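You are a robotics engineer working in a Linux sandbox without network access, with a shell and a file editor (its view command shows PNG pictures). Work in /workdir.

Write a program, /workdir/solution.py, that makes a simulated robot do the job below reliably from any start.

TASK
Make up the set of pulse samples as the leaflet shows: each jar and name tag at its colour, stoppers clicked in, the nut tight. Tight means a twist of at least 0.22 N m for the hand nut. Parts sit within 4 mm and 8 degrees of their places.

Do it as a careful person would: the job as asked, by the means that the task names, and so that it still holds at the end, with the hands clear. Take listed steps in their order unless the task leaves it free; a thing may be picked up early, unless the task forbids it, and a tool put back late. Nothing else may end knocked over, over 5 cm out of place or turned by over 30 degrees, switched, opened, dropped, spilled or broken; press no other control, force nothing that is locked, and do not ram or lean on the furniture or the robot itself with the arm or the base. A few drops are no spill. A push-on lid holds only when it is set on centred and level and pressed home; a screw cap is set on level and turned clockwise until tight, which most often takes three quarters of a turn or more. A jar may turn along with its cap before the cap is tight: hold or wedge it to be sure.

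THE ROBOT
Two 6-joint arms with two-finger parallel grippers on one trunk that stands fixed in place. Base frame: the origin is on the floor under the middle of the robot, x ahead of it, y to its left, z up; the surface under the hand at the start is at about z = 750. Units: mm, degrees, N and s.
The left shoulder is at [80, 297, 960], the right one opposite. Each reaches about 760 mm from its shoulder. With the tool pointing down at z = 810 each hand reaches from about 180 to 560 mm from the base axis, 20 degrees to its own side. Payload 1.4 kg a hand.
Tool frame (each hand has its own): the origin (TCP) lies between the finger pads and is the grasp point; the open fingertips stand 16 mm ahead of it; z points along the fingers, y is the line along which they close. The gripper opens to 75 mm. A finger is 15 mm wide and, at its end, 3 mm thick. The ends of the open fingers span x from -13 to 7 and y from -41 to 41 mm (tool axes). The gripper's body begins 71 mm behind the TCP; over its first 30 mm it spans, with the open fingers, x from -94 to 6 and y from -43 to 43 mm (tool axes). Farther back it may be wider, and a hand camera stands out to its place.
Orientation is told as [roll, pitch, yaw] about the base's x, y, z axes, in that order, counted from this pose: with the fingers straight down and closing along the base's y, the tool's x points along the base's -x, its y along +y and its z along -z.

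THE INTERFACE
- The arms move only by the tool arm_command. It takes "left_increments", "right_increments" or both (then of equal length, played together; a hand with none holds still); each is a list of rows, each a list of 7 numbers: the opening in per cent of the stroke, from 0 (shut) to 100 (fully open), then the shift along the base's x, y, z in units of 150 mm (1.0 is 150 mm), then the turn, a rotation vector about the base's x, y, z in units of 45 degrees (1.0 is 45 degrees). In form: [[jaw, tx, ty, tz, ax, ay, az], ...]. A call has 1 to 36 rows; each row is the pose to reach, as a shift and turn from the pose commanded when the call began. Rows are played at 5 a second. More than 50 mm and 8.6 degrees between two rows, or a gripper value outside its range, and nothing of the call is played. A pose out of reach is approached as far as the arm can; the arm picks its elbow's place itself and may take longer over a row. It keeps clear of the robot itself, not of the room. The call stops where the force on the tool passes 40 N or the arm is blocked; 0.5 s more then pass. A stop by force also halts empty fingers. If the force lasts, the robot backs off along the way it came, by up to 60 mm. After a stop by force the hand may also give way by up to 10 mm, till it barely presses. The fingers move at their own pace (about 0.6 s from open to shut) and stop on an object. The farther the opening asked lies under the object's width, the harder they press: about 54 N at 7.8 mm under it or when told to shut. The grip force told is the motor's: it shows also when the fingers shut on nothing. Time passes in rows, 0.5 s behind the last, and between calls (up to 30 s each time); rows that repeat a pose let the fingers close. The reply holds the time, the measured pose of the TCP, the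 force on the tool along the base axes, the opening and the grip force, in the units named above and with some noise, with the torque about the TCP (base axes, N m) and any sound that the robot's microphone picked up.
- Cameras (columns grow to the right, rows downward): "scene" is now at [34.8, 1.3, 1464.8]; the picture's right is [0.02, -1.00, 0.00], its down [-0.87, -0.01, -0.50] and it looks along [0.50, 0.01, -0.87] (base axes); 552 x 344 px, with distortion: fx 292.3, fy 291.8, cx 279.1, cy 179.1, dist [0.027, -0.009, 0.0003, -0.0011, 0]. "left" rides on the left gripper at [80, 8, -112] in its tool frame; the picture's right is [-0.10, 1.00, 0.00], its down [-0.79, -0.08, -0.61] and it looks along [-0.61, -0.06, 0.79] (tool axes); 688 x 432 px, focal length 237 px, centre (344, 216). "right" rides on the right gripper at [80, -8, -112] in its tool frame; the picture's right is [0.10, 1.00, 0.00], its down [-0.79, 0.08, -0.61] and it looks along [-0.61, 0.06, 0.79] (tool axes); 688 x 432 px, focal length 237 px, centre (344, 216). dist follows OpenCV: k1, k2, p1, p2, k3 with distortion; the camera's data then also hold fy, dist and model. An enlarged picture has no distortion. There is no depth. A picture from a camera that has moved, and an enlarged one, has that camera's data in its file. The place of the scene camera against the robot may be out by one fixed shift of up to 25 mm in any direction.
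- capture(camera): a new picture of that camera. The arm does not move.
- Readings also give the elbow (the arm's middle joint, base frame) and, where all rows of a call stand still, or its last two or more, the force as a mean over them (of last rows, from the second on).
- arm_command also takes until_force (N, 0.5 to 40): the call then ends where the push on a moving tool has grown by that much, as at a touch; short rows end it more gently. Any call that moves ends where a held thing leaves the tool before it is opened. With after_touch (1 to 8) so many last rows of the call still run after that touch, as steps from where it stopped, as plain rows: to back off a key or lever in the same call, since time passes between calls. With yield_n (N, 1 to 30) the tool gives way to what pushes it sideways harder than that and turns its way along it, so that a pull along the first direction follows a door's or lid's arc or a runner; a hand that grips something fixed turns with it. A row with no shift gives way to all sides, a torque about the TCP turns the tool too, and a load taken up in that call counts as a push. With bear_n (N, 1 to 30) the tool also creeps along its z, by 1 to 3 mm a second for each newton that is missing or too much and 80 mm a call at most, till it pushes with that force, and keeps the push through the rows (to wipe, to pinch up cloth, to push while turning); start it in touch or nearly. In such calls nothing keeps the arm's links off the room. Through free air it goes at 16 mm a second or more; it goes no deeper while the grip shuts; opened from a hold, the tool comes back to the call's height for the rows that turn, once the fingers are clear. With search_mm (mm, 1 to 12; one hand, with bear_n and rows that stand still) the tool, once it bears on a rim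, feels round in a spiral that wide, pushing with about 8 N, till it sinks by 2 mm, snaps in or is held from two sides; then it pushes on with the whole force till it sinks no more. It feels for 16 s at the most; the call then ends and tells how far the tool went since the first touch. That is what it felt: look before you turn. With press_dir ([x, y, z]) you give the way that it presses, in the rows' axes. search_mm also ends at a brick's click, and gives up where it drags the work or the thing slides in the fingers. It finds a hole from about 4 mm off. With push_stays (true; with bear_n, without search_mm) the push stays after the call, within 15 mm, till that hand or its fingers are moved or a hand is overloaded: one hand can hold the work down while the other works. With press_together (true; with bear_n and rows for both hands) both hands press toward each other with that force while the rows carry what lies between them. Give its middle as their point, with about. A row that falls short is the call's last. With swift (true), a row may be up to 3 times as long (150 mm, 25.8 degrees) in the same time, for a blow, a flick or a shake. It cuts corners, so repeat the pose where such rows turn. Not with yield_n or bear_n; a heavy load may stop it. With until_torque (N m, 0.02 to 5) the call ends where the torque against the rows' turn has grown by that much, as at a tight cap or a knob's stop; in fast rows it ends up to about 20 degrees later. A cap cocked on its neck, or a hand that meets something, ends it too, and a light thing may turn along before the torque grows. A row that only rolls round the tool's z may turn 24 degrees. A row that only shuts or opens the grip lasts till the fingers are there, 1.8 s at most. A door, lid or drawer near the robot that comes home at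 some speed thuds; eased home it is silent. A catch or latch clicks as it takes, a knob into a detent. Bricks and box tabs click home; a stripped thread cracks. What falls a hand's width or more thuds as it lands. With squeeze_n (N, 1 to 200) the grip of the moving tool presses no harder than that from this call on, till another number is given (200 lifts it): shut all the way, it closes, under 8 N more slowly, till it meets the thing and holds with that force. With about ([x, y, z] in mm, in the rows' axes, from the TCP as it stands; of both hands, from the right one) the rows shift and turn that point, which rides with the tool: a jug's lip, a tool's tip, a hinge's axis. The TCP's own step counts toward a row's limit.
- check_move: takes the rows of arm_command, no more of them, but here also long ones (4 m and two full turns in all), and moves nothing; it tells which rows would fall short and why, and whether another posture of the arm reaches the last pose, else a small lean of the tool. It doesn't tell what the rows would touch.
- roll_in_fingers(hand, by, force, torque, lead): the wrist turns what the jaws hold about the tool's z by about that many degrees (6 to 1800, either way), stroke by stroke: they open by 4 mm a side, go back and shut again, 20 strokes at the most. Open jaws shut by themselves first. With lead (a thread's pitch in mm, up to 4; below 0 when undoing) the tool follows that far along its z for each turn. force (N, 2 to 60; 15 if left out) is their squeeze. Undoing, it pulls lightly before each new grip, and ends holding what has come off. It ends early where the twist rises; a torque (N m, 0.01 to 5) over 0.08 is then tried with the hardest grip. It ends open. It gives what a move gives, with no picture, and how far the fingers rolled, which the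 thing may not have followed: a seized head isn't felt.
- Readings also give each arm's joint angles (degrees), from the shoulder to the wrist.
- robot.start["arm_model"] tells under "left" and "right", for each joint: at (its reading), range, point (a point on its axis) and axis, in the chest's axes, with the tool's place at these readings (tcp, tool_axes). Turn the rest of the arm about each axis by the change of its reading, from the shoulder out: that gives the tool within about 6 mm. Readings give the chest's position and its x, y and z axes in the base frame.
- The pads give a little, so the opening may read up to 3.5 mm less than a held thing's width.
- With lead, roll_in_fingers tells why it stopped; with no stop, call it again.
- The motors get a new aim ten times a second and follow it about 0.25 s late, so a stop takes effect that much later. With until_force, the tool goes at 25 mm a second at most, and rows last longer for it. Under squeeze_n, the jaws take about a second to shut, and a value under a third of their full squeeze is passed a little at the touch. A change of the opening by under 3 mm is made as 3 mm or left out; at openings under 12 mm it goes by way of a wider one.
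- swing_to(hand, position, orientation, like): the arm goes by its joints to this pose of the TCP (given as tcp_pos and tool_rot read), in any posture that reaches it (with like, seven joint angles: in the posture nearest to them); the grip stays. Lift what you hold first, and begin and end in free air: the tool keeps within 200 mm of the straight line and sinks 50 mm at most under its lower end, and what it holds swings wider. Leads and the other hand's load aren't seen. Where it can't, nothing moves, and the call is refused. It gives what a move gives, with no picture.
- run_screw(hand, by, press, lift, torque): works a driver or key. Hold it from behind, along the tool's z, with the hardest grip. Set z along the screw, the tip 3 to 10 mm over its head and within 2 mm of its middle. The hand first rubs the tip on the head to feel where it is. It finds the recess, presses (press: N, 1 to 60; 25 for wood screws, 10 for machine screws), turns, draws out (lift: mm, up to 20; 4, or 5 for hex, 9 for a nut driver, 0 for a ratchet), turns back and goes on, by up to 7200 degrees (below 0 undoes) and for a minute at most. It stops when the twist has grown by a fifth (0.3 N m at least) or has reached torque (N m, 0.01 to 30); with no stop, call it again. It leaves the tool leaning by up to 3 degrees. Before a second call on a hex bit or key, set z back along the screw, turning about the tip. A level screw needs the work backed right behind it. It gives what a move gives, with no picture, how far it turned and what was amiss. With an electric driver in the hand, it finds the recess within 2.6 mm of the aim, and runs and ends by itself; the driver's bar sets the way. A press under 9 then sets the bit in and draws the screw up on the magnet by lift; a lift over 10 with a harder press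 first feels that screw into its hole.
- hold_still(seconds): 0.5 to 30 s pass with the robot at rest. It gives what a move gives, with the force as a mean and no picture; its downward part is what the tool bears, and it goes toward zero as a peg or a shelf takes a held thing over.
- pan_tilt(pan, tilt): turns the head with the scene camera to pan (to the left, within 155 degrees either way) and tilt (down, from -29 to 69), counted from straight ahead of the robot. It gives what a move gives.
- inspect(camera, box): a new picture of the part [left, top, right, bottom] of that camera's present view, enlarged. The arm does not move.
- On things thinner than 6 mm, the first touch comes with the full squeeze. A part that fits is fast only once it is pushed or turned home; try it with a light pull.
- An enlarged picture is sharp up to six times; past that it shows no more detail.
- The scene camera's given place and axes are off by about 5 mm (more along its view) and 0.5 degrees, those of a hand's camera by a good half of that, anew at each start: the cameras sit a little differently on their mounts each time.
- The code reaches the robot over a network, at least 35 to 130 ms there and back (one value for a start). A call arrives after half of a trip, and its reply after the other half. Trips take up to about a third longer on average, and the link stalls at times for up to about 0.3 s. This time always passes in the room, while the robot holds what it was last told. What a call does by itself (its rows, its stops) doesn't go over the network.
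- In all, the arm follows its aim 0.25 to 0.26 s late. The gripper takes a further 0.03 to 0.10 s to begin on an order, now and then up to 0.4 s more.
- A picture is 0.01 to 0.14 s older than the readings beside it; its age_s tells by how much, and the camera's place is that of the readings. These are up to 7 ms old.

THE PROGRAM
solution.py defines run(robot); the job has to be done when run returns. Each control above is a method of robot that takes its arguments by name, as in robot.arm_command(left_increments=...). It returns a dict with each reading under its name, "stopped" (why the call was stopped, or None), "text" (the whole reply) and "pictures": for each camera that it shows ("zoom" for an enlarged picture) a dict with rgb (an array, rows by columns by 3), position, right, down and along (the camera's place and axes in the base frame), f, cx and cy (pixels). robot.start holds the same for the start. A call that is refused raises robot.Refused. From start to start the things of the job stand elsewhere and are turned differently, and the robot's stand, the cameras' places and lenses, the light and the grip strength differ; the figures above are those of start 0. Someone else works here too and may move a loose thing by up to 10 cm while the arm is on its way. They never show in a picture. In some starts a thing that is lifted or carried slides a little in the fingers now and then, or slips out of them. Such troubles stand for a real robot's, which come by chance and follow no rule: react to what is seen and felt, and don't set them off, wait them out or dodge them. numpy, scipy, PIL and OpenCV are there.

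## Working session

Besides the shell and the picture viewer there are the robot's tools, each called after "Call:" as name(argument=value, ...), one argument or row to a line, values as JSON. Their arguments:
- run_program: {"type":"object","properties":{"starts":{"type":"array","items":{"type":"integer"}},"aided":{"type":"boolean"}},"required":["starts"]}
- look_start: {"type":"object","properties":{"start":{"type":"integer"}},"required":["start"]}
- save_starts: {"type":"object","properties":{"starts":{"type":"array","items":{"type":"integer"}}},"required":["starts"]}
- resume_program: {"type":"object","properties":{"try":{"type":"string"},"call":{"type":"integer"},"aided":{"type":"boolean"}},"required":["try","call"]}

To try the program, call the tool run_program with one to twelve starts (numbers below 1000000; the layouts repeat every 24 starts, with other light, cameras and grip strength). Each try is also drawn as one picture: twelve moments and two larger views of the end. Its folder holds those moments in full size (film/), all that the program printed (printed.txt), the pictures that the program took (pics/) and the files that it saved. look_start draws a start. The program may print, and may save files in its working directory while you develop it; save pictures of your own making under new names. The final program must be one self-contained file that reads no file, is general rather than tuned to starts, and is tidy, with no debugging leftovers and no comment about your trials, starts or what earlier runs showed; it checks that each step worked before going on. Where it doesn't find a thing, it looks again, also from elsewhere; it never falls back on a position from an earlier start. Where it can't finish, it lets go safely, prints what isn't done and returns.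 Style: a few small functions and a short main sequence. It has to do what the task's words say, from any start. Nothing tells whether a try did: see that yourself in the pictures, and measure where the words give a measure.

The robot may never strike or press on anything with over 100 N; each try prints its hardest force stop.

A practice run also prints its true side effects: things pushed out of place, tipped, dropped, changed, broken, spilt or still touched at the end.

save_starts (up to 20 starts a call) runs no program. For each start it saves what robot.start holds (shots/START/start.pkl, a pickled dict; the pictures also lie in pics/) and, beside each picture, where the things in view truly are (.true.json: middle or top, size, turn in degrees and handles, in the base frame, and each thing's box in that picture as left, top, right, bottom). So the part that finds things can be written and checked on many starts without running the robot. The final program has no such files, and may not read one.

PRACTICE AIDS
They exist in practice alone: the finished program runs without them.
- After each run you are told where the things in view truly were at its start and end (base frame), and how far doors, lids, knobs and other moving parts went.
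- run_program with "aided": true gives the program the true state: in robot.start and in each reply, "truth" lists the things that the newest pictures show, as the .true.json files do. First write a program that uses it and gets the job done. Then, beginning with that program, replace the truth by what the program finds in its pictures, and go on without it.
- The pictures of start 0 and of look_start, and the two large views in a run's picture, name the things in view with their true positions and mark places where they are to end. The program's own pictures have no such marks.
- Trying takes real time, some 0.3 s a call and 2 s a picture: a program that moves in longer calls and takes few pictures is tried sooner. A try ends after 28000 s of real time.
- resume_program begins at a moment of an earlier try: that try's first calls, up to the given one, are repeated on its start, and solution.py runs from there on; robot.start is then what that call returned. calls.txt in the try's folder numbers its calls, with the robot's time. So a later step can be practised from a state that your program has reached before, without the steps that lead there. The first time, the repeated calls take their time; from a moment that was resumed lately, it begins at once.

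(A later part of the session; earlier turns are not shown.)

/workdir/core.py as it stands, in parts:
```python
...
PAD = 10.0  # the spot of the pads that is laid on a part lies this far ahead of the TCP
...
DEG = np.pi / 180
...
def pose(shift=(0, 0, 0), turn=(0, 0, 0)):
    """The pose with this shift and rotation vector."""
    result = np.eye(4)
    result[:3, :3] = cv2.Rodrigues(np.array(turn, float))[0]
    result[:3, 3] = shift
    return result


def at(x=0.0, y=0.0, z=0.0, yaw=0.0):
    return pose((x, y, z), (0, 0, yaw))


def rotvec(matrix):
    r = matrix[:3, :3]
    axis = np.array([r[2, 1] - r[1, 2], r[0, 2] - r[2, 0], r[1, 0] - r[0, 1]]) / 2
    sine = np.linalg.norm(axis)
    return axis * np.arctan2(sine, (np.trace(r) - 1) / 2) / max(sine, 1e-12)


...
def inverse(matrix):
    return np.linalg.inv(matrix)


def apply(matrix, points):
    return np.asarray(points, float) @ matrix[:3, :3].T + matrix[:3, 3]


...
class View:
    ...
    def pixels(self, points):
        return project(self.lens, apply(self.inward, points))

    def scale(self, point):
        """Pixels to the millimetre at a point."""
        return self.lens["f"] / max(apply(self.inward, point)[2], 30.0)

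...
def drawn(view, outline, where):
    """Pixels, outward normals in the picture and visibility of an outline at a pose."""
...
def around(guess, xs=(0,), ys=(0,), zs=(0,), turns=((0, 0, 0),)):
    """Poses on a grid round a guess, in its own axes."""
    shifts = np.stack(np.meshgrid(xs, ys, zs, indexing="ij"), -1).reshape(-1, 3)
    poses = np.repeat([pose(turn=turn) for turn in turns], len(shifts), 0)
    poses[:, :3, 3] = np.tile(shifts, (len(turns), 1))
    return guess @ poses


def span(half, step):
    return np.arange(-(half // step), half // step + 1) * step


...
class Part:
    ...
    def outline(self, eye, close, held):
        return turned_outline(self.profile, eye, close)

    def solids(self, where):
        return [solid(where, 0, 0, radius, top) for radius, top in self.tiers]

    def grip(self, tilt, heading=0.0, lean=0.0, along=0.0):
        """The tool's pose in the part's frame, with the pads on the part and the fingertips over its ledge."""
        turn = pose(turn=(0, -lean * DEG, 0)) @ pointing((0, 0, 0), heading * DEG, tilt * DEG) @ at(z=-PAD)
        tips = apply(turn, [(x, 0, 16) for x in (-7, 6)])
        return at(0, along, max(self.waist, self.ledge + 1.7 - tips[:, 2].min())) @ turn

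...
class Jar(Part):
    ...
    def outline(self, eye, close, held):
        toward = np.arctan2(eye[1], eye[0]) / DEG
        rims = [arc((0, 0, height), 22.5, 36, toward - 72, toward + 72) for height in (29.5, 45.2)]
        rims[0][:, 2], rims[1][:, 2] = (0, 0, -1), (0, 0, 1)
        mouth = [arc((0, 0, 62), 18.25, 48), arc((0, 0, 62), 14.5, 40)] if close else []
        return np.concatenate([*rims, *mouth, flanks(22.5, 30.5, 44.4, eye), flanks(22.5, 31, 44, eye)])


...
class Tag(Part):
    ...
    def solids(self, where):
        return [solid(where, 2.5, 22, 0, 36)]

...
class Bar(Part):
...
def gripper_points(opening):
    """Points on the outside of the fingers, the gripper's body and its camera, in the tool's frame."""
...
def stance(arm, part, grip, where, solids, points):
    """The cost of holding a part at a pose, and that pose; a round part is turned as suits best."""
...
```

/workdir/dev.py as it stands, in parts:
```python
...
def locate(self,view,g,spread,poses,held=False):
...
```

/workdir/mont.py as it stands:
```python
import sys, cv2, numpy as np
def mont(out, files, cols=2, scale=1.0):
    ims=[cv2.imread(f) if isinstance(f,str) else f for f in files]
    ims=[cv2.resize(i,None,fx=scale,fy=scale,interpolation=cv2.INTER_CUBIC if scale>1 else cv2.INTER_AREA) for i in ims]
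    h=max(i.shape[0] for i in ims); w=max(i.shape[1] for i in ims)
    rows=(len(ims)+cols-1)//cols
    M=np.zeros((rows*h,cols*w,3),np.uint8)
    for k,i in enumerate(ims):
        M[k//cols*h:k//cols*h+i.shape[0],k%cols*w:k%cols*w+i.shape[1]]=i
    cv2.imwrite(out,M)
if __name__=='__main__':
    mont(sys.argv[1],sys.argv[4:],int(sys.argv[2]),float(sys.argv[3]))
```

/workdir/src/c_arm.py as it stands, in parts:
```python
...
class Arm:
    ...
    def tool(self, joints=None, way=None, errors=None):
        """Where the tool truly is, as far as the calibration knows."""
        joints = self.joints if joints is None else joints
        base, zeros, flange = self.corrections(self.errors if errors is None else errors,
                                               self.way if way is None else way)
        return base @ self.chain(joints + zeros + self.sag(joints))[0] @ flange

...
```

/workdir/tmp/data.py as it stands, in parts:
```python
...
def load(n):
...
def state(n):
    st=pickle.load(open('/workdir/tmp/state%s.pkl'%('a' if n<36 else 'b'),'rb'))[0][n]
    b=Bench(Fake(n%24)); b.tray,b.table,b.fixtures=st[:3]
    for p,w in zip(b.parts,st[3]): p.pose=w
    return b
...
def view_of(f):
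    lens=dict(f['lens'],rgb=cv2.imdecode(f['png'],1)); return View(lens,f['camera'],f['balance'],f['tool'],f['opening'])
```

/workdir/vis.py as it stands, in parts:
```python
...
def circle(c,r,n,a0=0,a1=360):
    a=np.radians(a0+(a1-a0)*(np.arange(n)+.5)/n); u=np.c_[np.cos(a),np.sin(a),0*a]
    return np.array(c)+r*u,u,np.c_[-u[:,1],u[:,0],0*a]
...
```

```bash
cd /workdir && for n in 1 2 3 4; do echo == $n; grep -v "trim" runs/021_start$n/log.txt | cut -c1-200; done; python3 mont.py tmp/m.png 1 0.8 runs/021_start{1,2,3,4}/fits0.png
```

```text
== 1
keeper bar left tilt 41 [618.75   0.3  763.21] -> [466.69  65.31 823.5 ]
   [35] see keeper bar: 0.95 d[ 0.95 -1.11 -2.08] r[-0.11  0.01 -0.18]
   [40] see keeper bar: 0.88 d[ 0.58 -2.48  0.31] r[-0.05  0.03  0.04]
   at grip [-1.32  4.99 -0.47]
   [44] held keeper bar: 0.85 d[-0.08  0.54  0.7 ] r[-0.17 -0.02  0.18]
   tray [ 0.56 -0.35  1.19 -0.05  0.07 -0.21] 146
   [44] see post: 0.66 d[-0.17 -4.56  0.  ] r[0. 0. 0.]
   hover error [-53.47  -5.91  -1.93] [-0.76 -0.59 -0.18]
   sunk [-0.61 -0.11 -1.  ]
   sunk [-0.65 -0.42 -1.06]
   rocked [ 0.85 -5.19 -0.92]
   [54] held keeper bar: 0.89 d[0.02 0.89 0.28] r[ 0.02 -0.02  0.02]
   tray [ 0.39 -0.18  0.85 -0.06  0.11 -0.21] 150
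   [54] see post: 0.61 d[-0.39 -3.48  0.  ] r[ 0.  0. -0.]
   hover error [-54.41   2.42  -6.38] [-0.14  0.23  0.32]
   sunk [-0.21  0.16 -0.92]
   rocked [ 2.88 -3.87 -0.75]
   sunk [ 3.13 -3.46 -0.95]
   rocked [ 3.89 -5.89 -0.77]
   [65] held keeper bar: 0.87 d[-0.    0.79  0.27] r[-0.04 -0.01 -0.01]
   tray [ 0.83  0.57  1.22 -0.03  0.08 -0.26] 153
   [65] see post: 0.58 d[ 2.68  4.   -0.  ] r[0.   0.01 0.  ]
   hover error [-52.89   9.25  -7.38] [0.22 0.11 0.22]
   sunk [-0.84 -0.36 -0.74]
   rocked [ 2.53 -4.09 -1.03]
   sunk [ 2.57 -4.08 -1.36]
   rocked [ 3.47 -5.88 -1.25]
   [75] held keeper bar: 0.88 d[-0.01  0.55  0.21] r[-0.09  0.03 -0.04]
   tray [ 0.5  -0.4   0.69 -0.09  0.08 -0.23] 160
   [75] see post: 0.69 d[ 0.64 -2.25  0.  ] r[ 0. -0. -0.]
   hover error [-54.32  -3.26  -6.06] [0.04 0.06 0.5 ]
   sunk [ 1.09 -0.62 -0.7 ]
   rocked [-0.17 -1.65 -5.8 ]
   lowered [-0.03 -0.94 -0.31]
   [86] see keeper bar: 0.87 d[ 0.25  2.14 -1.17] r[-0.29  0.03 -0.92]
   rests [ 0.25  2.14 -1.17]
   TRUTH {'name': 'keeper bar', 'centre': [461.0, 81.0, 829.0], 'yaw': -91.0, 'tilt': 0, 'foot_top_z': [823.0, 836.0]}
hand nut left tilt 30 [610.37 305.84 750.  ] -> [298.   0. 750.]
   [88] see hand nut: 0.69 d[-4.5   0.95  4.51] r[-0.07 -0.   -0.  ]
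   [95] see hand nut: 0.75 d[-0.23 -0.75 -0.48] r[-0.03  0.08 -0.  ]
   at grip [0.31 0.76 2.51]
== 2
keeper bar left tilt 43 [616.95  15.63 763.25] -> [448.67  25.85 823.5 ]
   [35] see keeper bar: 0.98 d[ 1.27 -1.09 -1.51] r[-0.01  0.06 -0.12]
   [42] see keeper bar: 0.25 d[-0.46 -3.31 -0.11] r[0.12 0.   0.52]
TROUBLE the keeper bar is not where it was
== 3
keeper bar left tilt 44 [659.    37.83 763.08] -> [466.61  42.7  823.5 ]
   [35] see keeper bar: 0.94 d[ 2.5  -2.08 -0.36] r[-0.21  0.05 -0.07]
   [39] see keeper bar: 0.89 d[ 1.   -0.67  0.77] r[0.   0.   0.04]
   at grip [-0.98  1.22 -1.02]
   [43] held keeper bar: 0.46 d[-0.47 -0.18 -0.62] r[ 0.3   0.01 -0.34]
   [43] held keeper bar: 0.56 d[ 1.13 -4.79 -2.39] r[ 0.63  2.7  -0.09]
   tray [ 0.48 -0.76  1.61 -0.14  0.   -0.25] 161
   [43] see post: 0.78 d[ 0.92 -0.38 -0.  ] r[ 0.    0.01 -0.  ]
   hover error [-55.6    4.09  -1.43] [-1.1  -3.12 -0.08]
   sunk [-0.72  0.14 -1.65]
   sunk [ 0.07 -0.19 -2.03]
   rocked [ 1.86 -2.33 -1.96]
   [52] held keeper bar: 0.60 d[ 0.11 -0.26 -0.13] r[ 0.08 -0.01  0.16]
   [52] held keeper bar: 0.67 d[ 1.31 -7.51 -1.48] r[0.33 0.61 0.36]
   tray [ 0.41  0.44  0.63 -0.07  0.01 -0.15] 169
   [52] see post: 0.75 d[ 1.79  4.29 -0.  ] r[ 0.    0.01 -0.  ]
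   hover error [-53.34   6.    -6.1 ] [-0.19  0.44  0.  ]
   sunk [-0.22  0.29 -2.17]
   sunk [ 0.1   0.14 -1.91]
   rocked [ 2.41 -2.27 -2.18]
   [61] held keeper bar: 0.73 d[ 0.08 -0.38 -0.19] r[ 0.3  -0.01  0.27]
   tray [ 0.34  0.06  0.62 -0.06 -0.01 -0.14] 173
   [61] see post: 0.72 d[ 0.03 -1.12 -0.  ] r[-0.   -0.01 -0.  ]
   hover error [-56.96  -2.43  -6.7 ] [-0.54  0.18 -0.22]
   sunk [-1.08  0.65 -1.94]
   sunk [-0.23  0.04 -2.32]
   rocked [ 1.73 -2.23 -2.11]
   [69] held keeper bar: 0.71 d[-0.1   0.32  0.02] r[ 0.09 -0.    0.09]
   tray [ 0.52  0.06  0.67 -0.05  0.02 -0.13] 165
   [69] see post: 0.64 d[ 0.12 -1.4  -0.  ] r[ 0. -0.  0.]
   hover error [-52.32   3.78  -6.44] [-0.    0.19 -0.1 ]
   sunk [-0.9   0.65 -2.06]
   sunk [ 0.38  0.02 -2.24]
   rocked [ 2.76 -1.71 -1.99]
   [77] held keeper bar: 0.72 d[ 0.01 -0.05 -0.  ] r[0.03 0.   0.04]
   tray [ 0.51  0.15  0.63 -0.05 -0.   -0.13] 166
   [77] see post: 0.75 d[-0.57 -4.88  0.  ] r[0.01 0.01 0.  ]
   hover error [-56.03  -4.22  -6.84] [-0.19  0.18 -0.05]
   [78] arm_command stopped=stopped in row 9 (left hand): the held thing left the tool; the commanded pose is now the measured one []
TROUBLE a move of the left arm fell short: stopped in row 9 (left hand): the held thing left the tool; the commanded pose is now the measured one
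== 4
keeper bar left tilt 25 [629.56 135.84 763.44] -> [467.54 142.32 823.5 ]
   [35] see keeper bar: 0.97 d[ 2.61  0.29 -0.54] r[-0.12 -0.01 -0.02]
   [41] see keeper bar: 0.97 d[-0.36 -1.44 -0.09] r[-0.06  0.04 -0.01]
   at grip [-0.59  2.39  0.54]
   [45] held keeper bar: 0.97 d[-0.28 -1.33  0.54] r[-0.02  0.03 -0.08]
   tray [ 1.16 -0.65  0.38 -0.09 -0.03 -0.12] 256
   [45] see post: 0.87 d[ 1.23 -1.57 -0.  ] r[ 0. -0.  0.]
   hover error [-54.03  -3.78  -4.21] [-0.27 -0.6   0.1 ]
   sunk [ 0.29 -0.83  0.35]
   rocked [ 4.45 -2.39  0.72]
   sunk [ 4.77 -1.98  0.51]
   rocked [ 6.59 -3.72  0.55]
   [56] held keeper bar: 0.95 d[ 0.1  -0.56 -0.41] r[0.08 0.05 0.02]
   tray [ 1.25 -0.6   0.19 -0.11  0.01 -0.07] 246
   [56] see post: 0.77 d[ 1.15 -0.77 -0.  ] r[-0.  0. -0.]
   hover error [-53.46   1.42  -7.18] [-0.28  0.07  0.15]
   sunk [ 0.08  0.61 -5.12]
   lowered [0.   0.07 0.82]
   [64] see keeper bar: 0.94 d[0.84 1.18 0.22] r[-0.5   0.06 -0.76]
   rests [0.83 1.18 0.22]
   TRUTH {'name': 'keeper bar', 'centre': [461.0, 129.0, 829.0], 'yaw': -91.0, 'tilt': 0, 'foot_top_z': [824.0, 835.0]}
hand nut left tilt 40 [693.85 365.47 750.01] -> [330. 148. 750.]
   [66] see hand nut: 0.80 d[-6.75 -0.09  4.73] r[0.01 0.03 0.  ]
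   [72] see hand nut: 0.82 d[-1.48 -0.54 -0.32] r[ 0.01  0.07 -0.  ]
   at grip [-0.51  0.45 -1.56]
```

View /workdir/tmp/m.png

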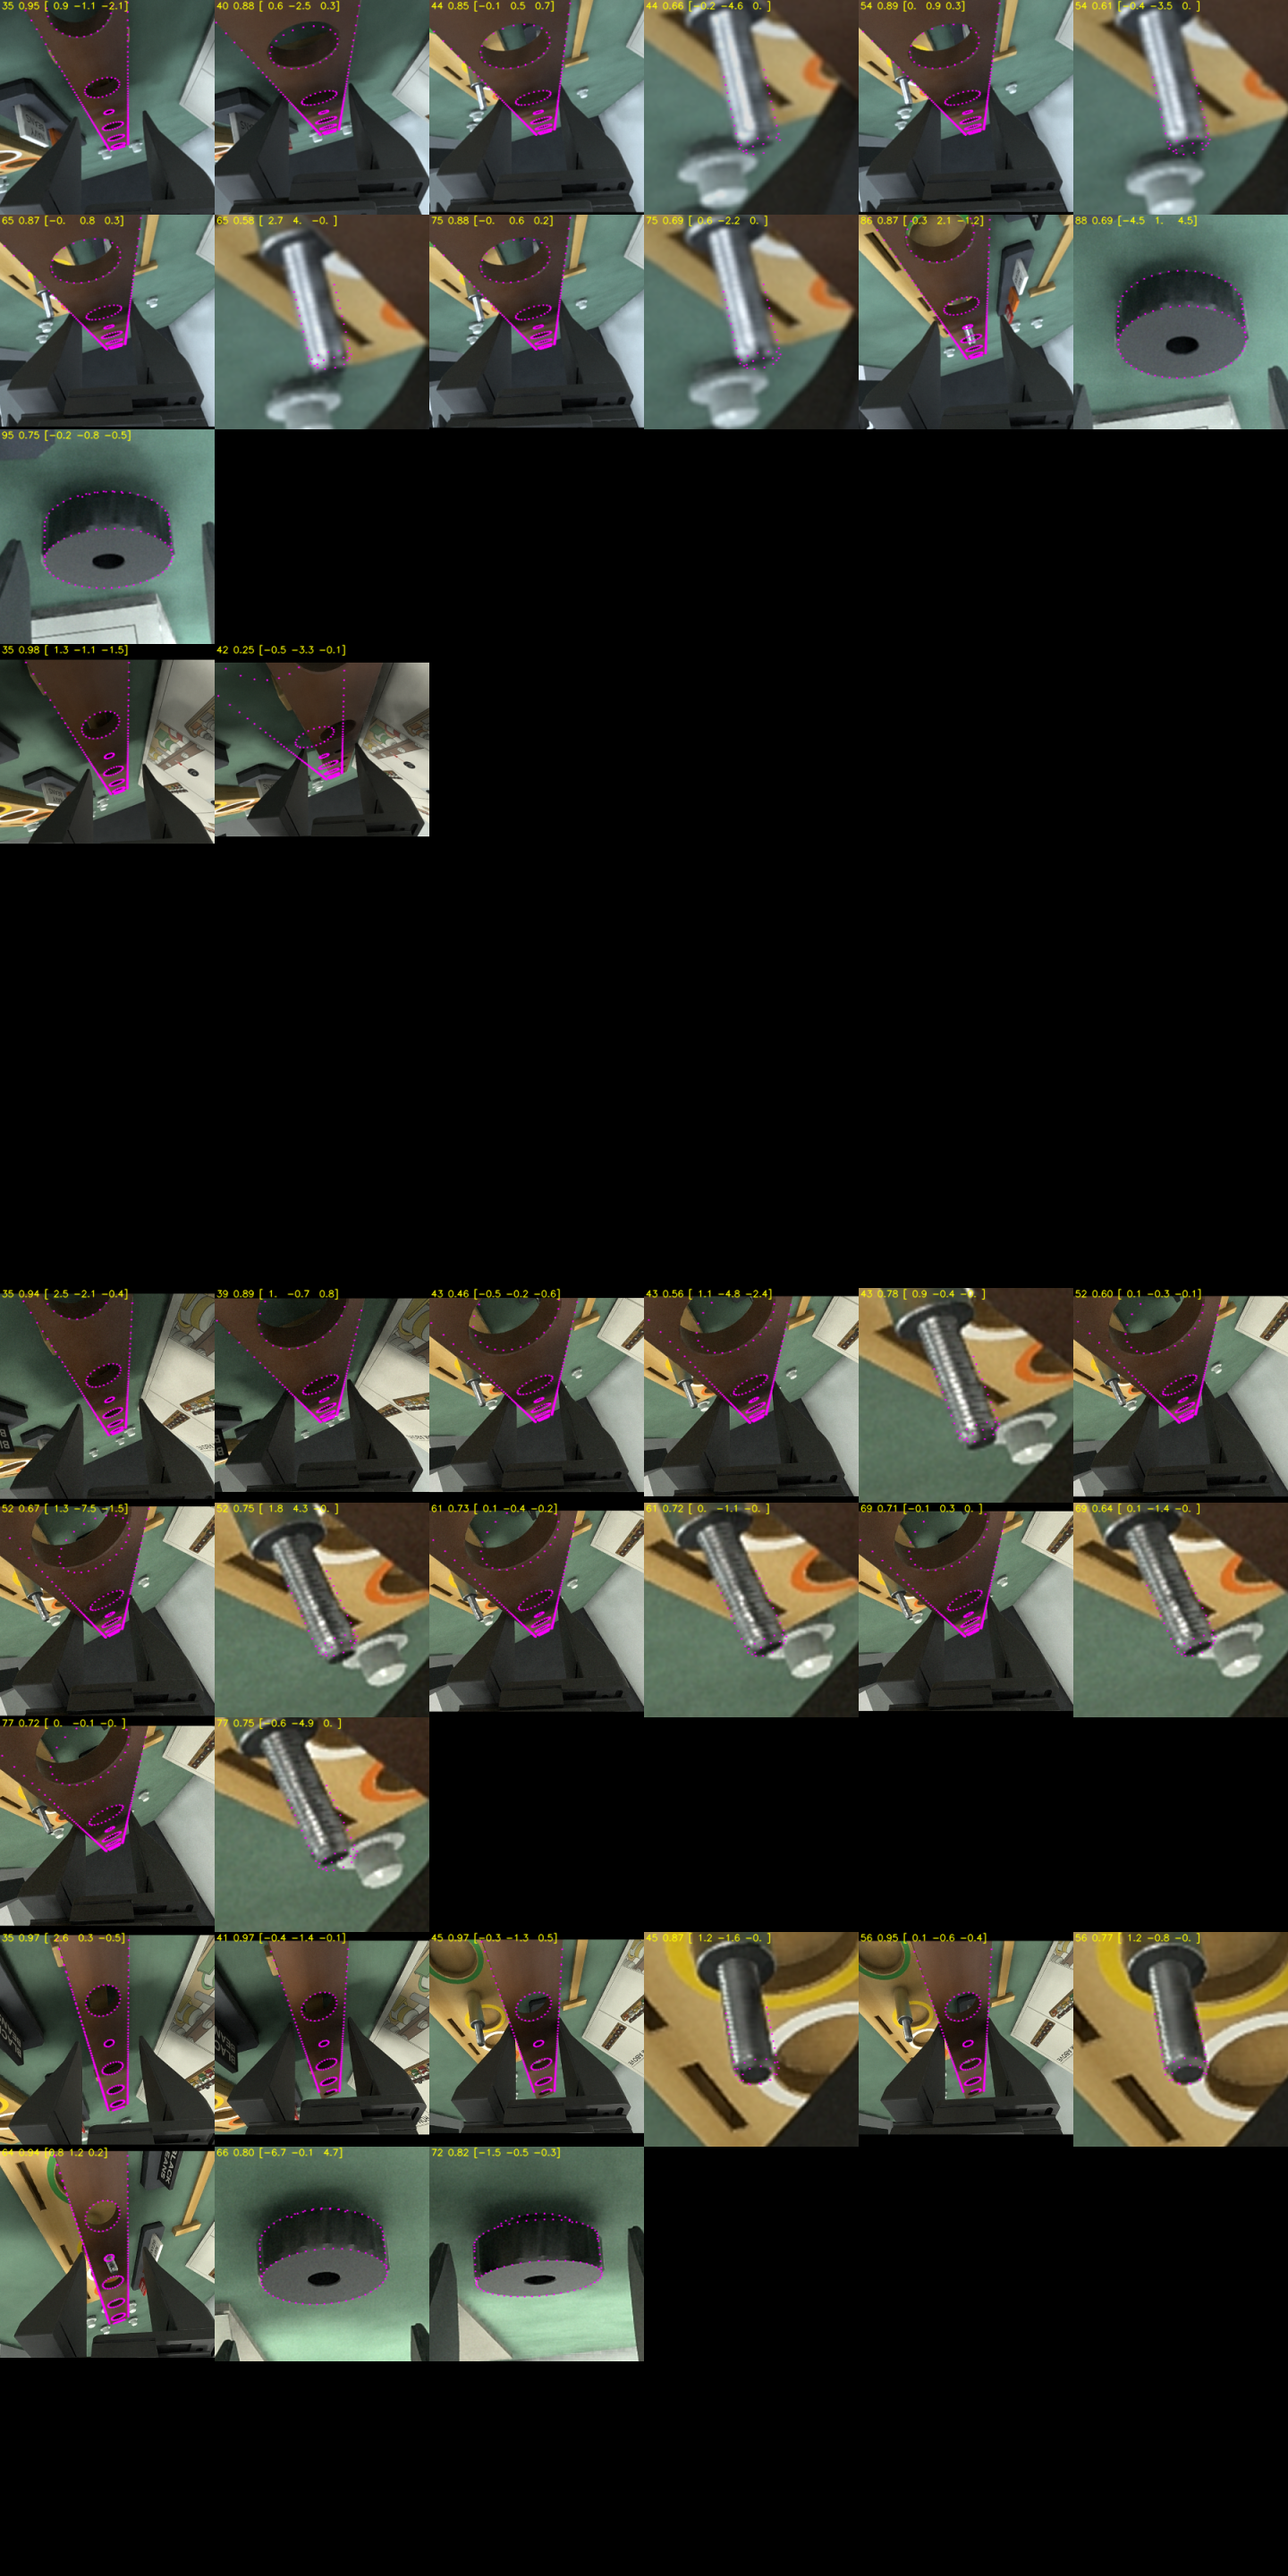

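```bash
cd /workdir && cat tmp/dims.py tmp/fits.py | head -70; grep -l "nut" shots/*/pics/*.true.json | head -3; python3 - <<'EOF'
import json,glob
for f in glob.glob('shots/*/pics/*.true.json'):
    d=json.load(open(f)); d=d['things'] if isinstance(d,dict) else d
    for t in d:
        if 'nut' in t['name']: print(f,t)
EOF
grep trim runs/021_start2/log.txt
```

```text
from fits import *
AR=pickle.load(open('arms.pkl','rb')); arms={}
for (n,name),(e,m) in AR.items():
    a=Arm(Fake(n),name); a.errors=e; a.mount=m; arms[n,name]=a
def redo(f):
    cam=camera_pose(f['lens']); best=None
    for name in ('left','right'):
        a=arms[f['run'],name]; q,sh=a.unchain(cam@inverse(a.read_mount),a.solve(f['tool'])[0]); t=a.tool(q,np.zeros(6)); d=np.linalg.norm(gap(t,f['tool'])[:3])+sh
        if best is None or d<best[0]: best=(d,t,a)
    d,t,a=best
    return dict(f,tool=t,camera=t@a.mount,old=f['tool']) if d<8 else None
def dimfit(items,key,verbose=True):
    # items: (view,part,where,prior centre,spread,held)
    keys={}; rows=[]
    for v,p,w,g,sp,held in items:
        o=p.outline(apply(inverse(w),v.eye),True,held); px,nm,seen=drawn(v,o,w); o,px,nm=o[seen],px[seen],nm[seen]
        off,clear=find_edges(v,px,nm,o[:,3:],3); o,px,nm,off=o[clear],px[clear],nm[clear],off[clear]; P=o[:,0]
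        pull=np.transpose([((v.pixels(apply(w,P+.1*ax))-px)*nm).sum(1)*10 for ax in np.eye(3)])
        ent=[[(keys.setdefault(k,len(keys)),d@pl) for k,d in key(q)] for q,pl in zip(o,pull)]
        dr=inverse(g)@w; rows.append((np.c_[pull,np.cross(P,pull)],ent,off,np.r_[dr[:3,3],rotvec(dr)],np.array(sp)*[1,1,1,DEG,DEG,DEG]))
    n=len(keys); x=np.zeros(n); loc=[np.zeros(6) for r in rows]
    Gs=[]
    for J,ent,off,d,sp in rows:
        G=np.zeros((len(off),n))
        for i,e in enumerate(ent):
            for k,c in e: G[i,k]+=c
        Gs.append(G)
    for it in range(6):
        H=np.eye(n)/0.7**2; b=np.zeros(n); keep=[]
        for (J,ent,off,d,sp),G,l in zip(rows,Gs,loc):
            w=1/(1+((off-J@l-G@x)/1.2)**2)**2/0.8**2; A=np.linalg.inv(J.T@(J*w[:,None])+np.diag(1/sp**2)); B=J.T@(G*w[:,None]); c=J.T@(off*w)-d/sp**2
            H+=G.T@(G*w[:,None])-B.T@A@B; b+=G.T@(off*w)-B.T@A@c; keep.append((A,B,c))
        x=np.linalg.solve(H,b); loc=[A@(c-B@x) for A,B,c in keep]
    sd=np.sqrt(np.diag(np.linalg.inv(H)))
    print(len(rows),'  '.join(f'{k}:{x[i]:+.2f}({sd[i]:.2f})' for k,i in sorted(keys.items())))
    print('  resid pose',np.array([l+r[3] for l,r in zip(loc,rows)]).mean(0)/[1,1,1,DEG,DEG,DEG],np.array([l+r[3] for l,r in zip(loc,rows)]).std(0)/[1,1,1,DEG,DEG,DEG])
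def roundkey(q):
    P=q[0]; r=np.hypot(*P[:2]); ray=np.r_[P[:2]/r,0]
    if abs(q[1,2])>.9: return [(f'flank{r:.1f}',ray)]
    return [(f'z{P[2]:04.1f}r{r:.1f}.r',ray),(f'z{P[2]:04.1f}r{r:.1f}.z',np.array([0,0,1.]))]
def blockkey(q):
    P=q[0]; ax=np.abs(q[1]).argmax(); o=[]
    if ax==1: return [(f'x{P[0]:+.0f}z{P[2]:.0f}.{c}',np.eye(3)[i]) for i,c in ((0,'x'),(2,'z'))]
    if ax==2: return [(f'up x{P[0]:+.0f}.y',np.array([0,np.sign(P[1]),0]))]
    return [(f'end z{P[2]:.0f}.y',np.array([0,np.sign(P[1]),0]))]
if __name__=='__main__':
  F=[g for g in (redo(f) for f in allfits() if f['run']!=5) if g]
  for cls in sys.argv[1:]:
    items=[]; last=None
    for f in F:
        if f['cls']!=cls: continue
        v=view_of(f); p=part_of(f)
        if not f['held']:
            if f['guess'][2,3]>755: continue
            g=f['guess'].copy(); g[2,3]=750+p.foot; w,s=stand(p,v,g); last=None
            if s>0.6 and abs(w[2,3]-g[2,3])<5: items.append((v,p,w,g,(9,9,.5,.1,.1,.01 if p.round else 9),False)); last=(f,w)
        elif last:
            g=f['tool']@inverse(f['old'])@f['guess']@inverse(last[0]['where'])@last[1]; last=None
            w,s=p.locate(v,g,(2,2,2,.4,.4,.01 if p.round else 2),around(g,span(4,1),span(2,1),span(4,1)),True)
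            if s>.6: items.append((v,p,w,g,(1,1,1,.4,.4,.01 if p.round else 2),True))
    dimfit([i for i in items if not i[5]],blockkey if cls=='Tag' else roundkey)
    dimfit(items,blockkey if cls=='Tag' else roundkey)
from data import *
def allfits():
    out=[]
    for n in (0,5,6,12):
        for f in pickle.load(open(f'/workdir/runs/018_start{n}/log.pkl','rb'))[1]: f['run']=n; out.append(f)
    return out
def part_of(f): return getattr(core,f['cls'])(f['colour'],f['colour'],np.eye(4))
def crop(f,size=450,mm=42,gain=True):
      trim 0 [-1.06  1.2 ] -20.9 0.16
      trim 1 [-3.86  2.72] -21.6 0.20
      trim 2 [-4.31  3.21] -5.3 0.64
      trim 3 [-0.51  0.98] -5.3 0.53
```

View /workdir/runs/021_start2/film.png

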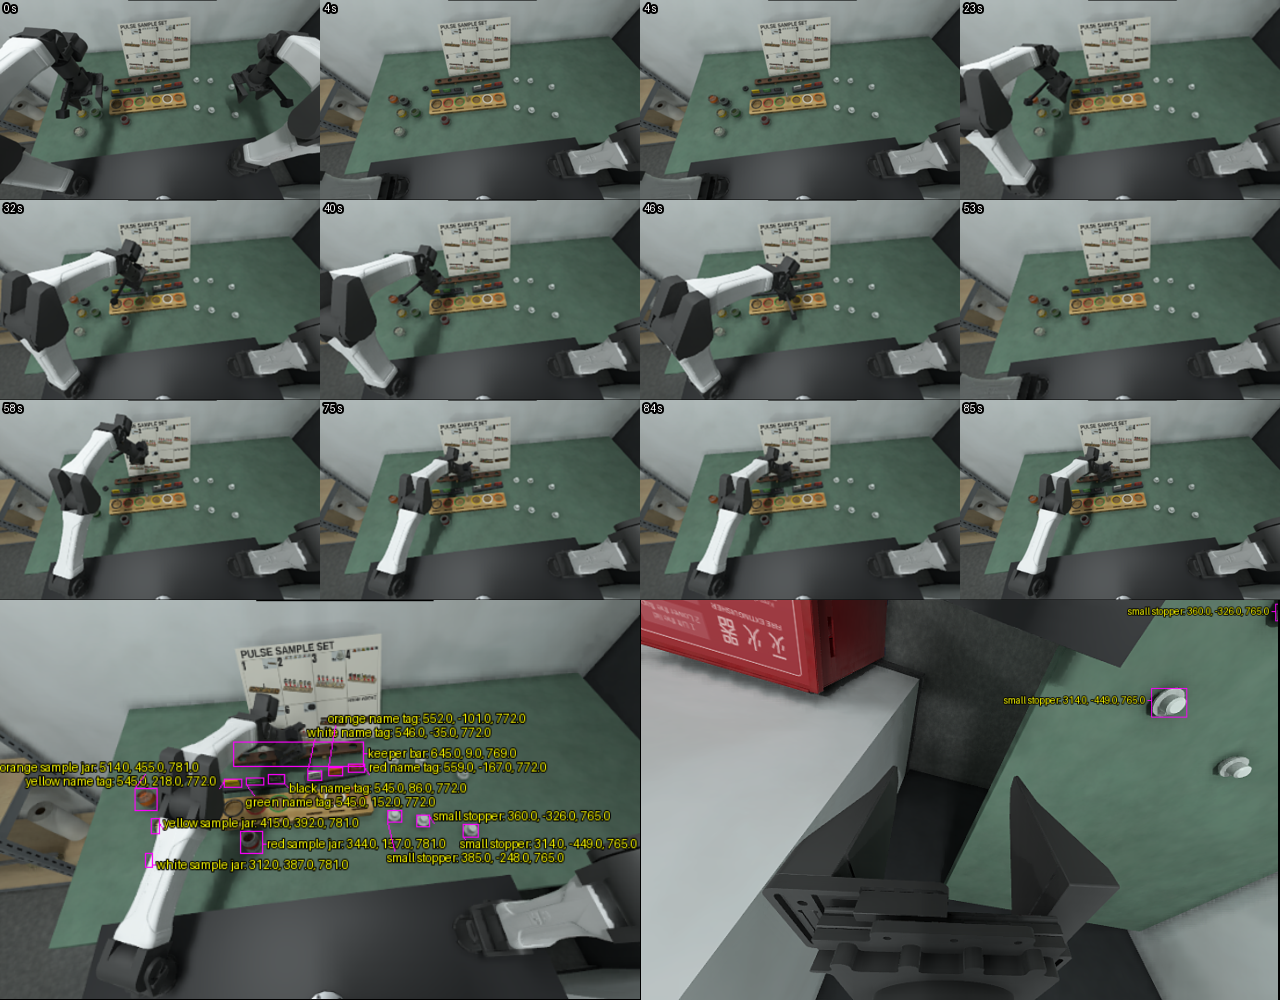

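```bash
cd /workdir/tmp && cat > nutdim.py <<'EOF'
from data import *
F=[f for n in (1,4) for f in pickle.load(open(f'/workdir/runs/021_start{n}/log.pkl','rb'))[1] if f['cls']=='Nut']
ims=[]
for f in F:
    v=view_of(f); w=f['where']; c=v.pixels(apply(w,(0,0,7))); s=v.scale(w[:3,3]); size=480; k=size/(2*22*s)
    M=np.array([[k,0,size/2-k*c[0]],[0,k,size/2-k*c[1]]]); o=cv2.warpAffine(v.lens['rgb'][...,::-1],M,(size,size),flags=cv2.INTER_CUBIC)
    ims.append(np.clip((o/255.)**0.6*330,0,255).astype(np.uint8)[::-1,::-1].copy())
    print(f['n'],v.eye-w[:3,3],w[:3,3],f['guess'][:3,3],v.tool[:3,3])
mont('m.png',ims,2,1)
for n in range(24,48):
    for t in load(n)[2]:
        if 'nut' in t['name']: print(n,t); break
    if n>26: break
EOF
python3 nutdim.py
```

```text
88 [-124.81    7.66   96.29] [605.86 306.75 754.51] [610.37 305.84 750.  ] [604.96 304.27 792.  ]
95 [-128.79   10.37   80.98] [605.64 305.99 754.03] [605.86 306.75 754.51] [600.97 306.73 776.6 ]
66 [-128.09   25.25   74.96] [687.18 366.44 754.73] [693.85 365.47 750.01] [687.26 364.49 795.97]
72 [-134.58   28.2    53.39] [685.63 366.15 754.41] [687.18 366.44 754.73] [678.8  367.6  772.17]
```

View /workdir/tmp/m.png

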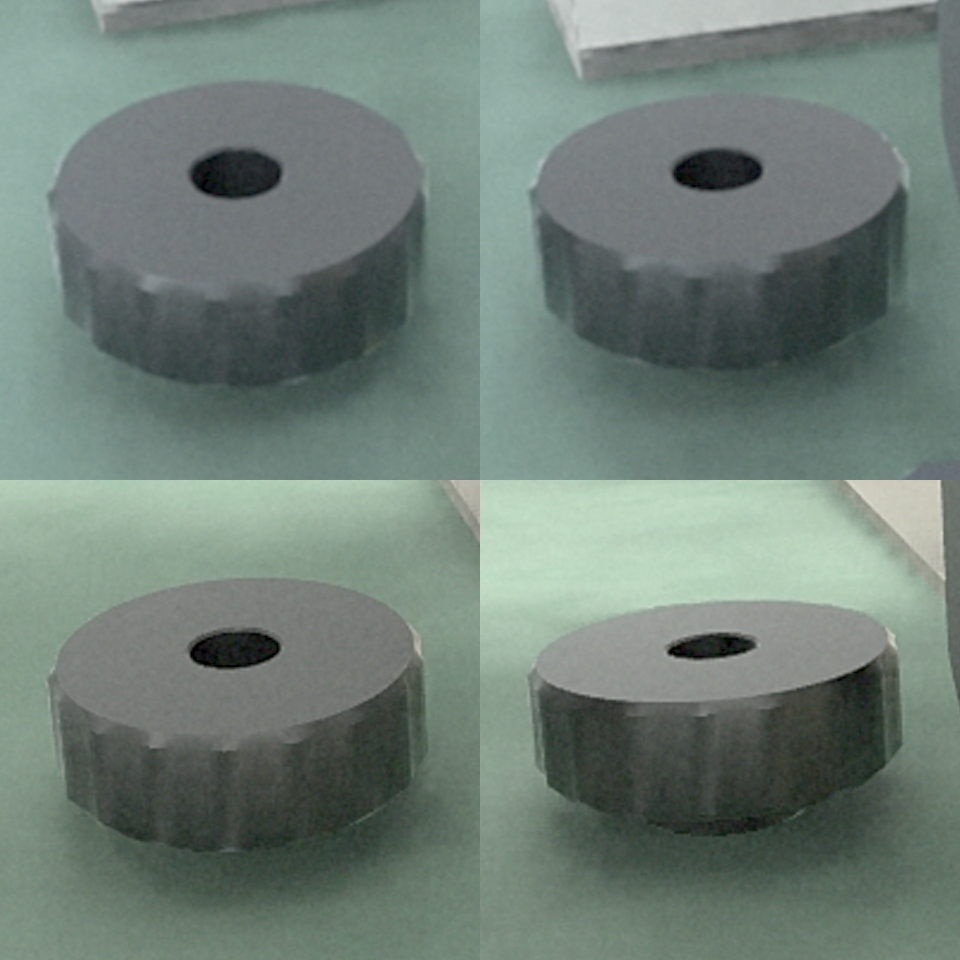

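```bash
cd /workdir && ls runs/021_start1/pics | tail; grep -il nut -r shots runs/02*/ --include=*.json --include=*.txt | head; python3 - <<'EOF'
import pickle,json,glob
f=sorted(glob.glob('shots/0/pics/*.true.json'))
for g in f:
    d=json.load(open(g)); d=d['things'] if isinstance(d,dict) else d
    print(g,[t['name'] for t in d])
LOG,F=pickle.load(open('runs/021_start1/log.pkl','rb'))
print(LOG[-1][3]['text'])
EOF
```

```text
084_zoom.json
084_zoom.png
098_zoom.json
098_zoom.png
111_zoom.json
111_zoom.png
114_zoom.json
114_zoom.png
122_zoom.json
122_zoom.png
runs/021_start1/log.txt
runs/021_start1/printed.txt
runs/021_start4/log.txt
runs/021_start4/printed.txt
shots/0/pics/000_left.true.json ['black sample jar', 'black name tag', 'red sample jar', 'red name tag', 'green sample jar', 'green name tag', 'yellow sample jar', 'yellow name tag', 'white sample jar', 'white name tag', 'orange sample jar', 'orange name tag', 'keeper bar', 'small stopper', 'small stopper', 'small stopper']
shots/0/pics/000_right.true.json ['black sample jar', 'black name tag', 'red sample jar', 'red name tag', 'green sample jar', 'green name tag', 'yellow sample jar', 'yellow name tag', 'white sample jar', 'white name tag', 'orange sample jar', 'orange name tag', 'keeper bar', 'small stopper', 'small stopper', 'small stopper']
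shots/0/pics/000_scene.true.json ['black sample jar', 'black name tag', 'red sample jar', 'red name tag', 'green sample jar', 'green name tag', 'yellow sample jar', 'yellow name tag', 'white sample jar', 'white name tag', 'orange sample jar', 'orange name tag', 'keeper bar', 'small stopper', 'small stopper', 'small stopper']
time: 277.5
left_tcp_pos: [595.5, 324.3, 778.1]
left_tool_rot: [-0.9, -28.5, 3.1]
left_force: [3.6, -0.8, 0.3]
left_mean force: [3.13, -0.09, 0.37]
left_wrist_torque: [-0.02, 0.05, -0.01]
left_width: 0.0
left_grasp_force: 39.4
left_joint angles: [-2.8, 53.4, 0.0, 75.5, 22.6, 89.2, 0.2]
left_elbow: [291.9, 311.0, 1117.0]
right_tcp_pos: [59.2, -501.4, 989.7]
right_tool_rot: [-0.4, -0.3, -84.5]
right_force: [1.0, 0.8, 0.3]
right_mean force: [0.02, 0.41, -0.19]
right_wrist_torque: [-0.03, 0.06, 0.02]
right_width: 75.0
right_grasp_force: 0.0
right_joint angles: [-89.0, -6.2, 0.0, 108.1, 77.7, 90.4, -4.5]
right_elbow: [59.8, -292.2, 1221.8]
left joints allow a turn about the tool's z of: [120.0, -120.0]
chest position: [-0.1, -0.2, 960.1]
chest axes: [[1.0, 0.0, 0.0], [0.0, 1.0, 0.0], [0.0, 0.0, 1.0]]
head pan, tilt: [11.5, 60.8]
```

View /workdir/runs/021_start4/film.png

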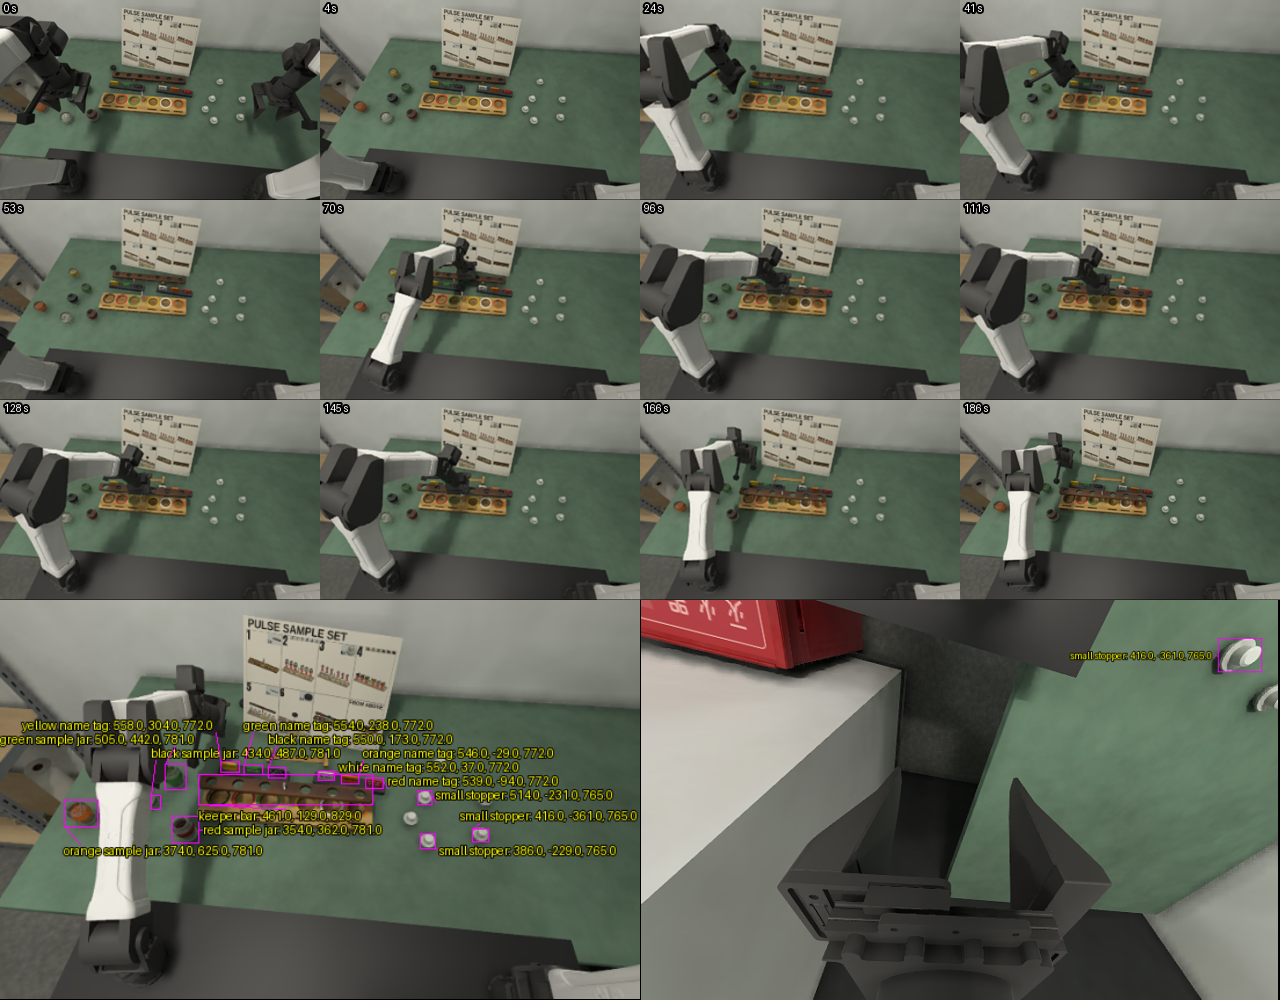

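```bash
cd /workdir/tmp && cat > bargrip.py <<'EOF'
from data import *
for n in map(int,sys.argv[1:]):
    b=state(n); p=b.bar
    for q in b.jars+b.stoppers+b.tags: q.pose=b.tray@q.home
    sol=b.solids(p); pts=gripper_points(p.width+2*p.play); goal=b.tray@p.home; out=[]
    for arm in b.arms:
        for rev in (0,1):
            for tilt in ((10,20,30) if not rev else (0,-10,-20,-25)):
                for along in (0,25,50,116):
                    for lean in (0,8,14,20,26):
                        g=p.grip(tilt,(90 if rev else -90)*arm.side,lean,along*arm.side)
                        c=stance(arm,p,g,p.pose,sol,pts)[0]
                        if c<np.inf:
                            c2=stance(arm,p,g,goal,sol,pts)[0]
                            if c2<np.inf: out.append((c+c2+max(lean-8,0)**2/60+along/15+max(tilt-10,0)/5,f'{arm.name[0]} t{tilt} a{along} l{lean} {c:.0f}+{c2:.0f}'))
    out.sort()
    print(n,p.pose[:2,3].round(),b.tray[:2,3].round(),' | '.join(o[1] for o in out[:5]),flush=True)
EOF
(python3 bargrip.py 24 25 26 27 28 29 30 31 32 33 34 35 > a.txt &  python3 bargrip.py 36 37 38 39 40 41 42 43 44 45 46 47 > b.txt; wait); cat a.txt b.txt
```

```text
24 [623.  29.] [463.  41.] l t30 a0 l20 9+1 | l t20 a25 l20 10+1 | l t-25 a0 l14 14+4 | l t30 a25 l20 9+1 | l t-20 a25 l14 12+5
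25 [623.  13.] [470.  77.] l t30 a0 l20 10+1 | l t-20 a0 l20 12+3 | l t-10 a25 l20 9+5 | l t30 a25 l20 9+1 | l t-20 a25 l14 12+4
26 [625.  29.] [457.  39.] l t-25 a0 l14 12+4 | l t30 a0 l20 9+1 | l t30 a25 l20 9+1 | l t-20 a25 l14 12+5 | l t0 a116 l14 4+8
27 [659.  21.] [467.  25.] r t-20 a116 l20 11+16 | r t-25 a116 l20 11+18 | l t0 a116 l26 11+24
28 [620. 132.] [458. 138.] l t-10 a0 l14 4+3 | l t-20 a0 l14 5+3 | l t0 a25 l14 3+3 | l t20 a0 l14 5+1 | l t0 a0 l14 5+3
29 [625. -14.] [460.  -7.] r t30 a25 l20 10+1 | l t30 a25 l20 10+1 | l t-10 a116 l14 5+8 | l t-20 a116 l14 6+8 | l t-25 a116 l14 6+9
30 [643. -24.] [460.  16.] r t30 a25 l20 13+1 | r t-20 a116 l14 5+8 | r t-10 a116 l14 7+8 | r t-25 a116 l14 6+9 | r t30 a116 l14 5+8
31 [620.   2.] [475. -60.] l t30 a25 l20 10+1 | r t-10 a25 l20 10+5 | r t30 a25 l20 10+1 | r t-20 a0 l20 14+3 | r t-10 a116 l14 5+7
32 [621. -32.] [457.  74.] r t20 a25 l20 8+1 | r t30 a0 l20 9+1 | r t30 a25 l20 9+1 | r t30 a50 l14 5+7 | r t20 a116 l14 4+6
33 [636. -50.] [472. -15.] r t30 a25 l20 11+1 | l t-20 a116 l14 6+8 | r t-20 a25 l20 19+7 | r t0 a116 l20 7+13 | l t-25 a116 l14 13+9
34 [635.  55.] [467.  35.] l t30 a0 l20 10+1 | l t30 a25 l20 10+1 | l t-20 a25 l20 18+7 | l t0 a116 l20 6+13 | l t10 a116 l20 8+12
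35 [649.  66.] [460. 133.] l t-20 a0 l20 11+3 | l t-10 a25 l20 9+4 | l t30 a25 l20 9+2 | l t0 a0 l26 12+3 | l t-20 a116 l14 7+7
36 [626. -84.] [467. -80.] r t-20 a0 l14 6+3 | r t10 a25 l20 7+1 | r t20 a0 l20 7+1 | r t30 a25 l14 6+1 | r t-10 a0 l20 8+3
37 [ 605. -190.] [457. -77.] r t10 a0 l14 3+1 | r t-20 a0 l8 3+3 | r t10 a25 l14 3+1 | r t-10 a0 l8 3+3 | r t-25 a0 l8 4+3
38 [622.  20.] [464.  -5.] l t30 a0 l20 10+1 | l t30 a25 l20 9+1 | l t-10 a116 l14 4+8 | l t0 a116 l14 5+8 | l t20 a116 l14 5+7
39 [619. 143.] [461. 143.] l t0 a0 l14 4+3 | l t-10 a0 l14 4+3 | l t20 a0 l14 4+1 | l t-20 a0 l14 5+3 | l t0 a25 l14 3+3
40 [616.  34.] [463.  20.] l t20 a25 l20 8+1 | l t30 a25 l14 9+1 | l t30 a0 l20 9+1 | l t-20 a25 l14 10+5 | l t30 a25 l20 9+1
41 [660.   8.] [469. -18.] r t-10 a116 l20 9+14 | r t-20 a116 l20 10+16 | r t-25 a116 l20 11+18 | r t30 a116 l20 9+17 | r t0 a116 l26 12+24
42 [614.  16.] [454. -14.] l t20 a25 l20 9+1 | l t30 a0 l20 9+1 | r t30 a25 l20 9+1 | l t30 a25 l20 9+1 | l t20 a116 l14 4+6
43 [637.  30.] [469.  28.] l t30 a25 l20 9+1 | l t-10 a116 l14 4+8 | l t-20 a116 l14 5+8 | l t30 a116 l14 4+8 | l t-25 a116 l14 12+9
44 [638. -33.] [466. -13.] r t30 a25 l20 9+1 | r t-20 a116 l14 5+8 | r t-10 a116 l14 7+8 | r t30 a116 l14 6+8 | r t-25 a116 l14 11+9
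45 [603. -81.] [443. -62.] r t-20 a0 l8 3+3 | r t20 a0 l14 4+1 | r t-25 a0 l8 4+3 | r t20 a25 l14 4+1 | r t-20 a25 l8 4+4
46 [642.  84.] [456.  68.] l t20 a25 l20 9+1 | l t-20 a0 l20 11+3 | l t30 a0 l20 9+1 | l t-25 a0 l14 13+3 | l t-10 a25 l20 9+5
47 [613.  22.] [455.  23.] l t20 a25 l20 8+1 | l t30 a0 l20 9+1 | l t-20 a25 l14 11+5 | r t30 a25 l20 9+1 | l t30 a25 l20 9+1
```

```bash
cd /workdir/tmp && cat > barfit.py <<'EOF'
from data import *
p=Bar('b','brown',np.eye(4)); ims=[]
for n in (1,3,4):
    LOG,F=pickle.load(open(f'/workdir/runs/021_start{n}/log.pkl','rb'))
    F=[f for f in F if f['cls']=='Bar']; g=inverse(F[1]['where'])@F[1]['tool']
    print(n,'lean',np.degrees(np.arcsin(g[2,1])).round(1),'pad',apply(g,(0,0,PAD)),[ (k,r['left_width']) for k,f,kw,r in LOG if k>38 and 'left_width' in r][:40:3])
    last=None
    for f in F:
        if not f['held'] or f['n']==last: continue
        last=f['n']; v=view_of(f); guess=v.tool@inverse(g)
        c=at(*apply(g,(0,0,PAD))[:2]*[0,1],5)
        poses=around(guess@c,span(2,2),span(6,3),span(4,2),[(a*DEG,r*DEG,0) for a in span(6,2) for r in span(20,4)])@inverse(c)
        w,s=p.locate(v,guess,(3,5,4,6,15,2),poses,True); d=inverse(guess@c)@w@c
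        print('  ',f['n'],round(s,2),d[:3,3],rotvec(d)/DEG)
        if n==3:
            im=np.clip(v.lens['rgb'][...,::-1]*1.6,0,255).astype(np.uint8); px,_,seen=drawn(v,p.outline(apply(inverse(w),v.eye),True,True),w)
            for q in px[seen]: cv2.circle(im,tuple(int(x) for x in q),1,(255,0,255),-1)
            ims.append(im)
mont('m.png',[ims[0],ims[-1]],2,1)
EOF
python3 barfit.py
```

```text
1 lean 11.8 pad [-1.24 41.05  4.51] [(39, 50.2), (43, 39.8), (47, 39.8), (50, 39.8), (53, 39.8), (57, 39.8), (60, 39.8), (63, 39.8), (67, 39.8), (70, 39.8), (73, 39.8), (77, 39.8), (80, 39.8), (83, 39.8)]
   44 0.87 [-1.47  2.01  0.09] [-0.06 -0.31  0.13]
   54 0.88 [-1.42  2.07  0.12] [-0.07 -0.26  0.13]
   65 0.88 [-1.46  2.03  0.12] [-0.1  -0.46  0.12]
   75 0.89 [-1.46  1.99  0.09] [-0.18 -0.27  0.09]
3 lean 20.0 pad [-0.99 19.17  4.01] [(40, 39.8), (44, 39.6), (47, 39.6), (50, 39.6), (54, 39.6), (57, 39.6), (60, 39.6), (64, 39.6), (67, 39.6), (71, 39.6), (74, 39.6), (78, 0.0)]
   43 0.68 [ 0.21 -7.19 -2.24] [1.36 3.42 0.25]
   52 0.7 [-0.36  1.43 -0.47] [1.61 2.22 0.3 ]
   61 0.87 [-1.27  1.09 -0.82] [1.55 1.52 0.69]
   69 0.89 [-1.09  1.28 -0.7 ] [1.57 3.03 0.72]
   77 0.89 [-1.08  1.32 -0.73] [1.6  3.08 0.75]
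4 lean 16.2 pad [-0.59 20.47  5.52] [(39, 50.2), (43, 39.8), (47, 39.8), (50, 39.8), (53, 39.8), (57, 39.8), (60, 39.8), (63, 49.9), (68, 45.8), (71, 45.8)]
   45 0.98 [-0.58  0.32  0.17] [0.08 0.99 0.04]
   56 0.96 [-0.57  0.41  0.22] [0.15 1.06 0.07]
```

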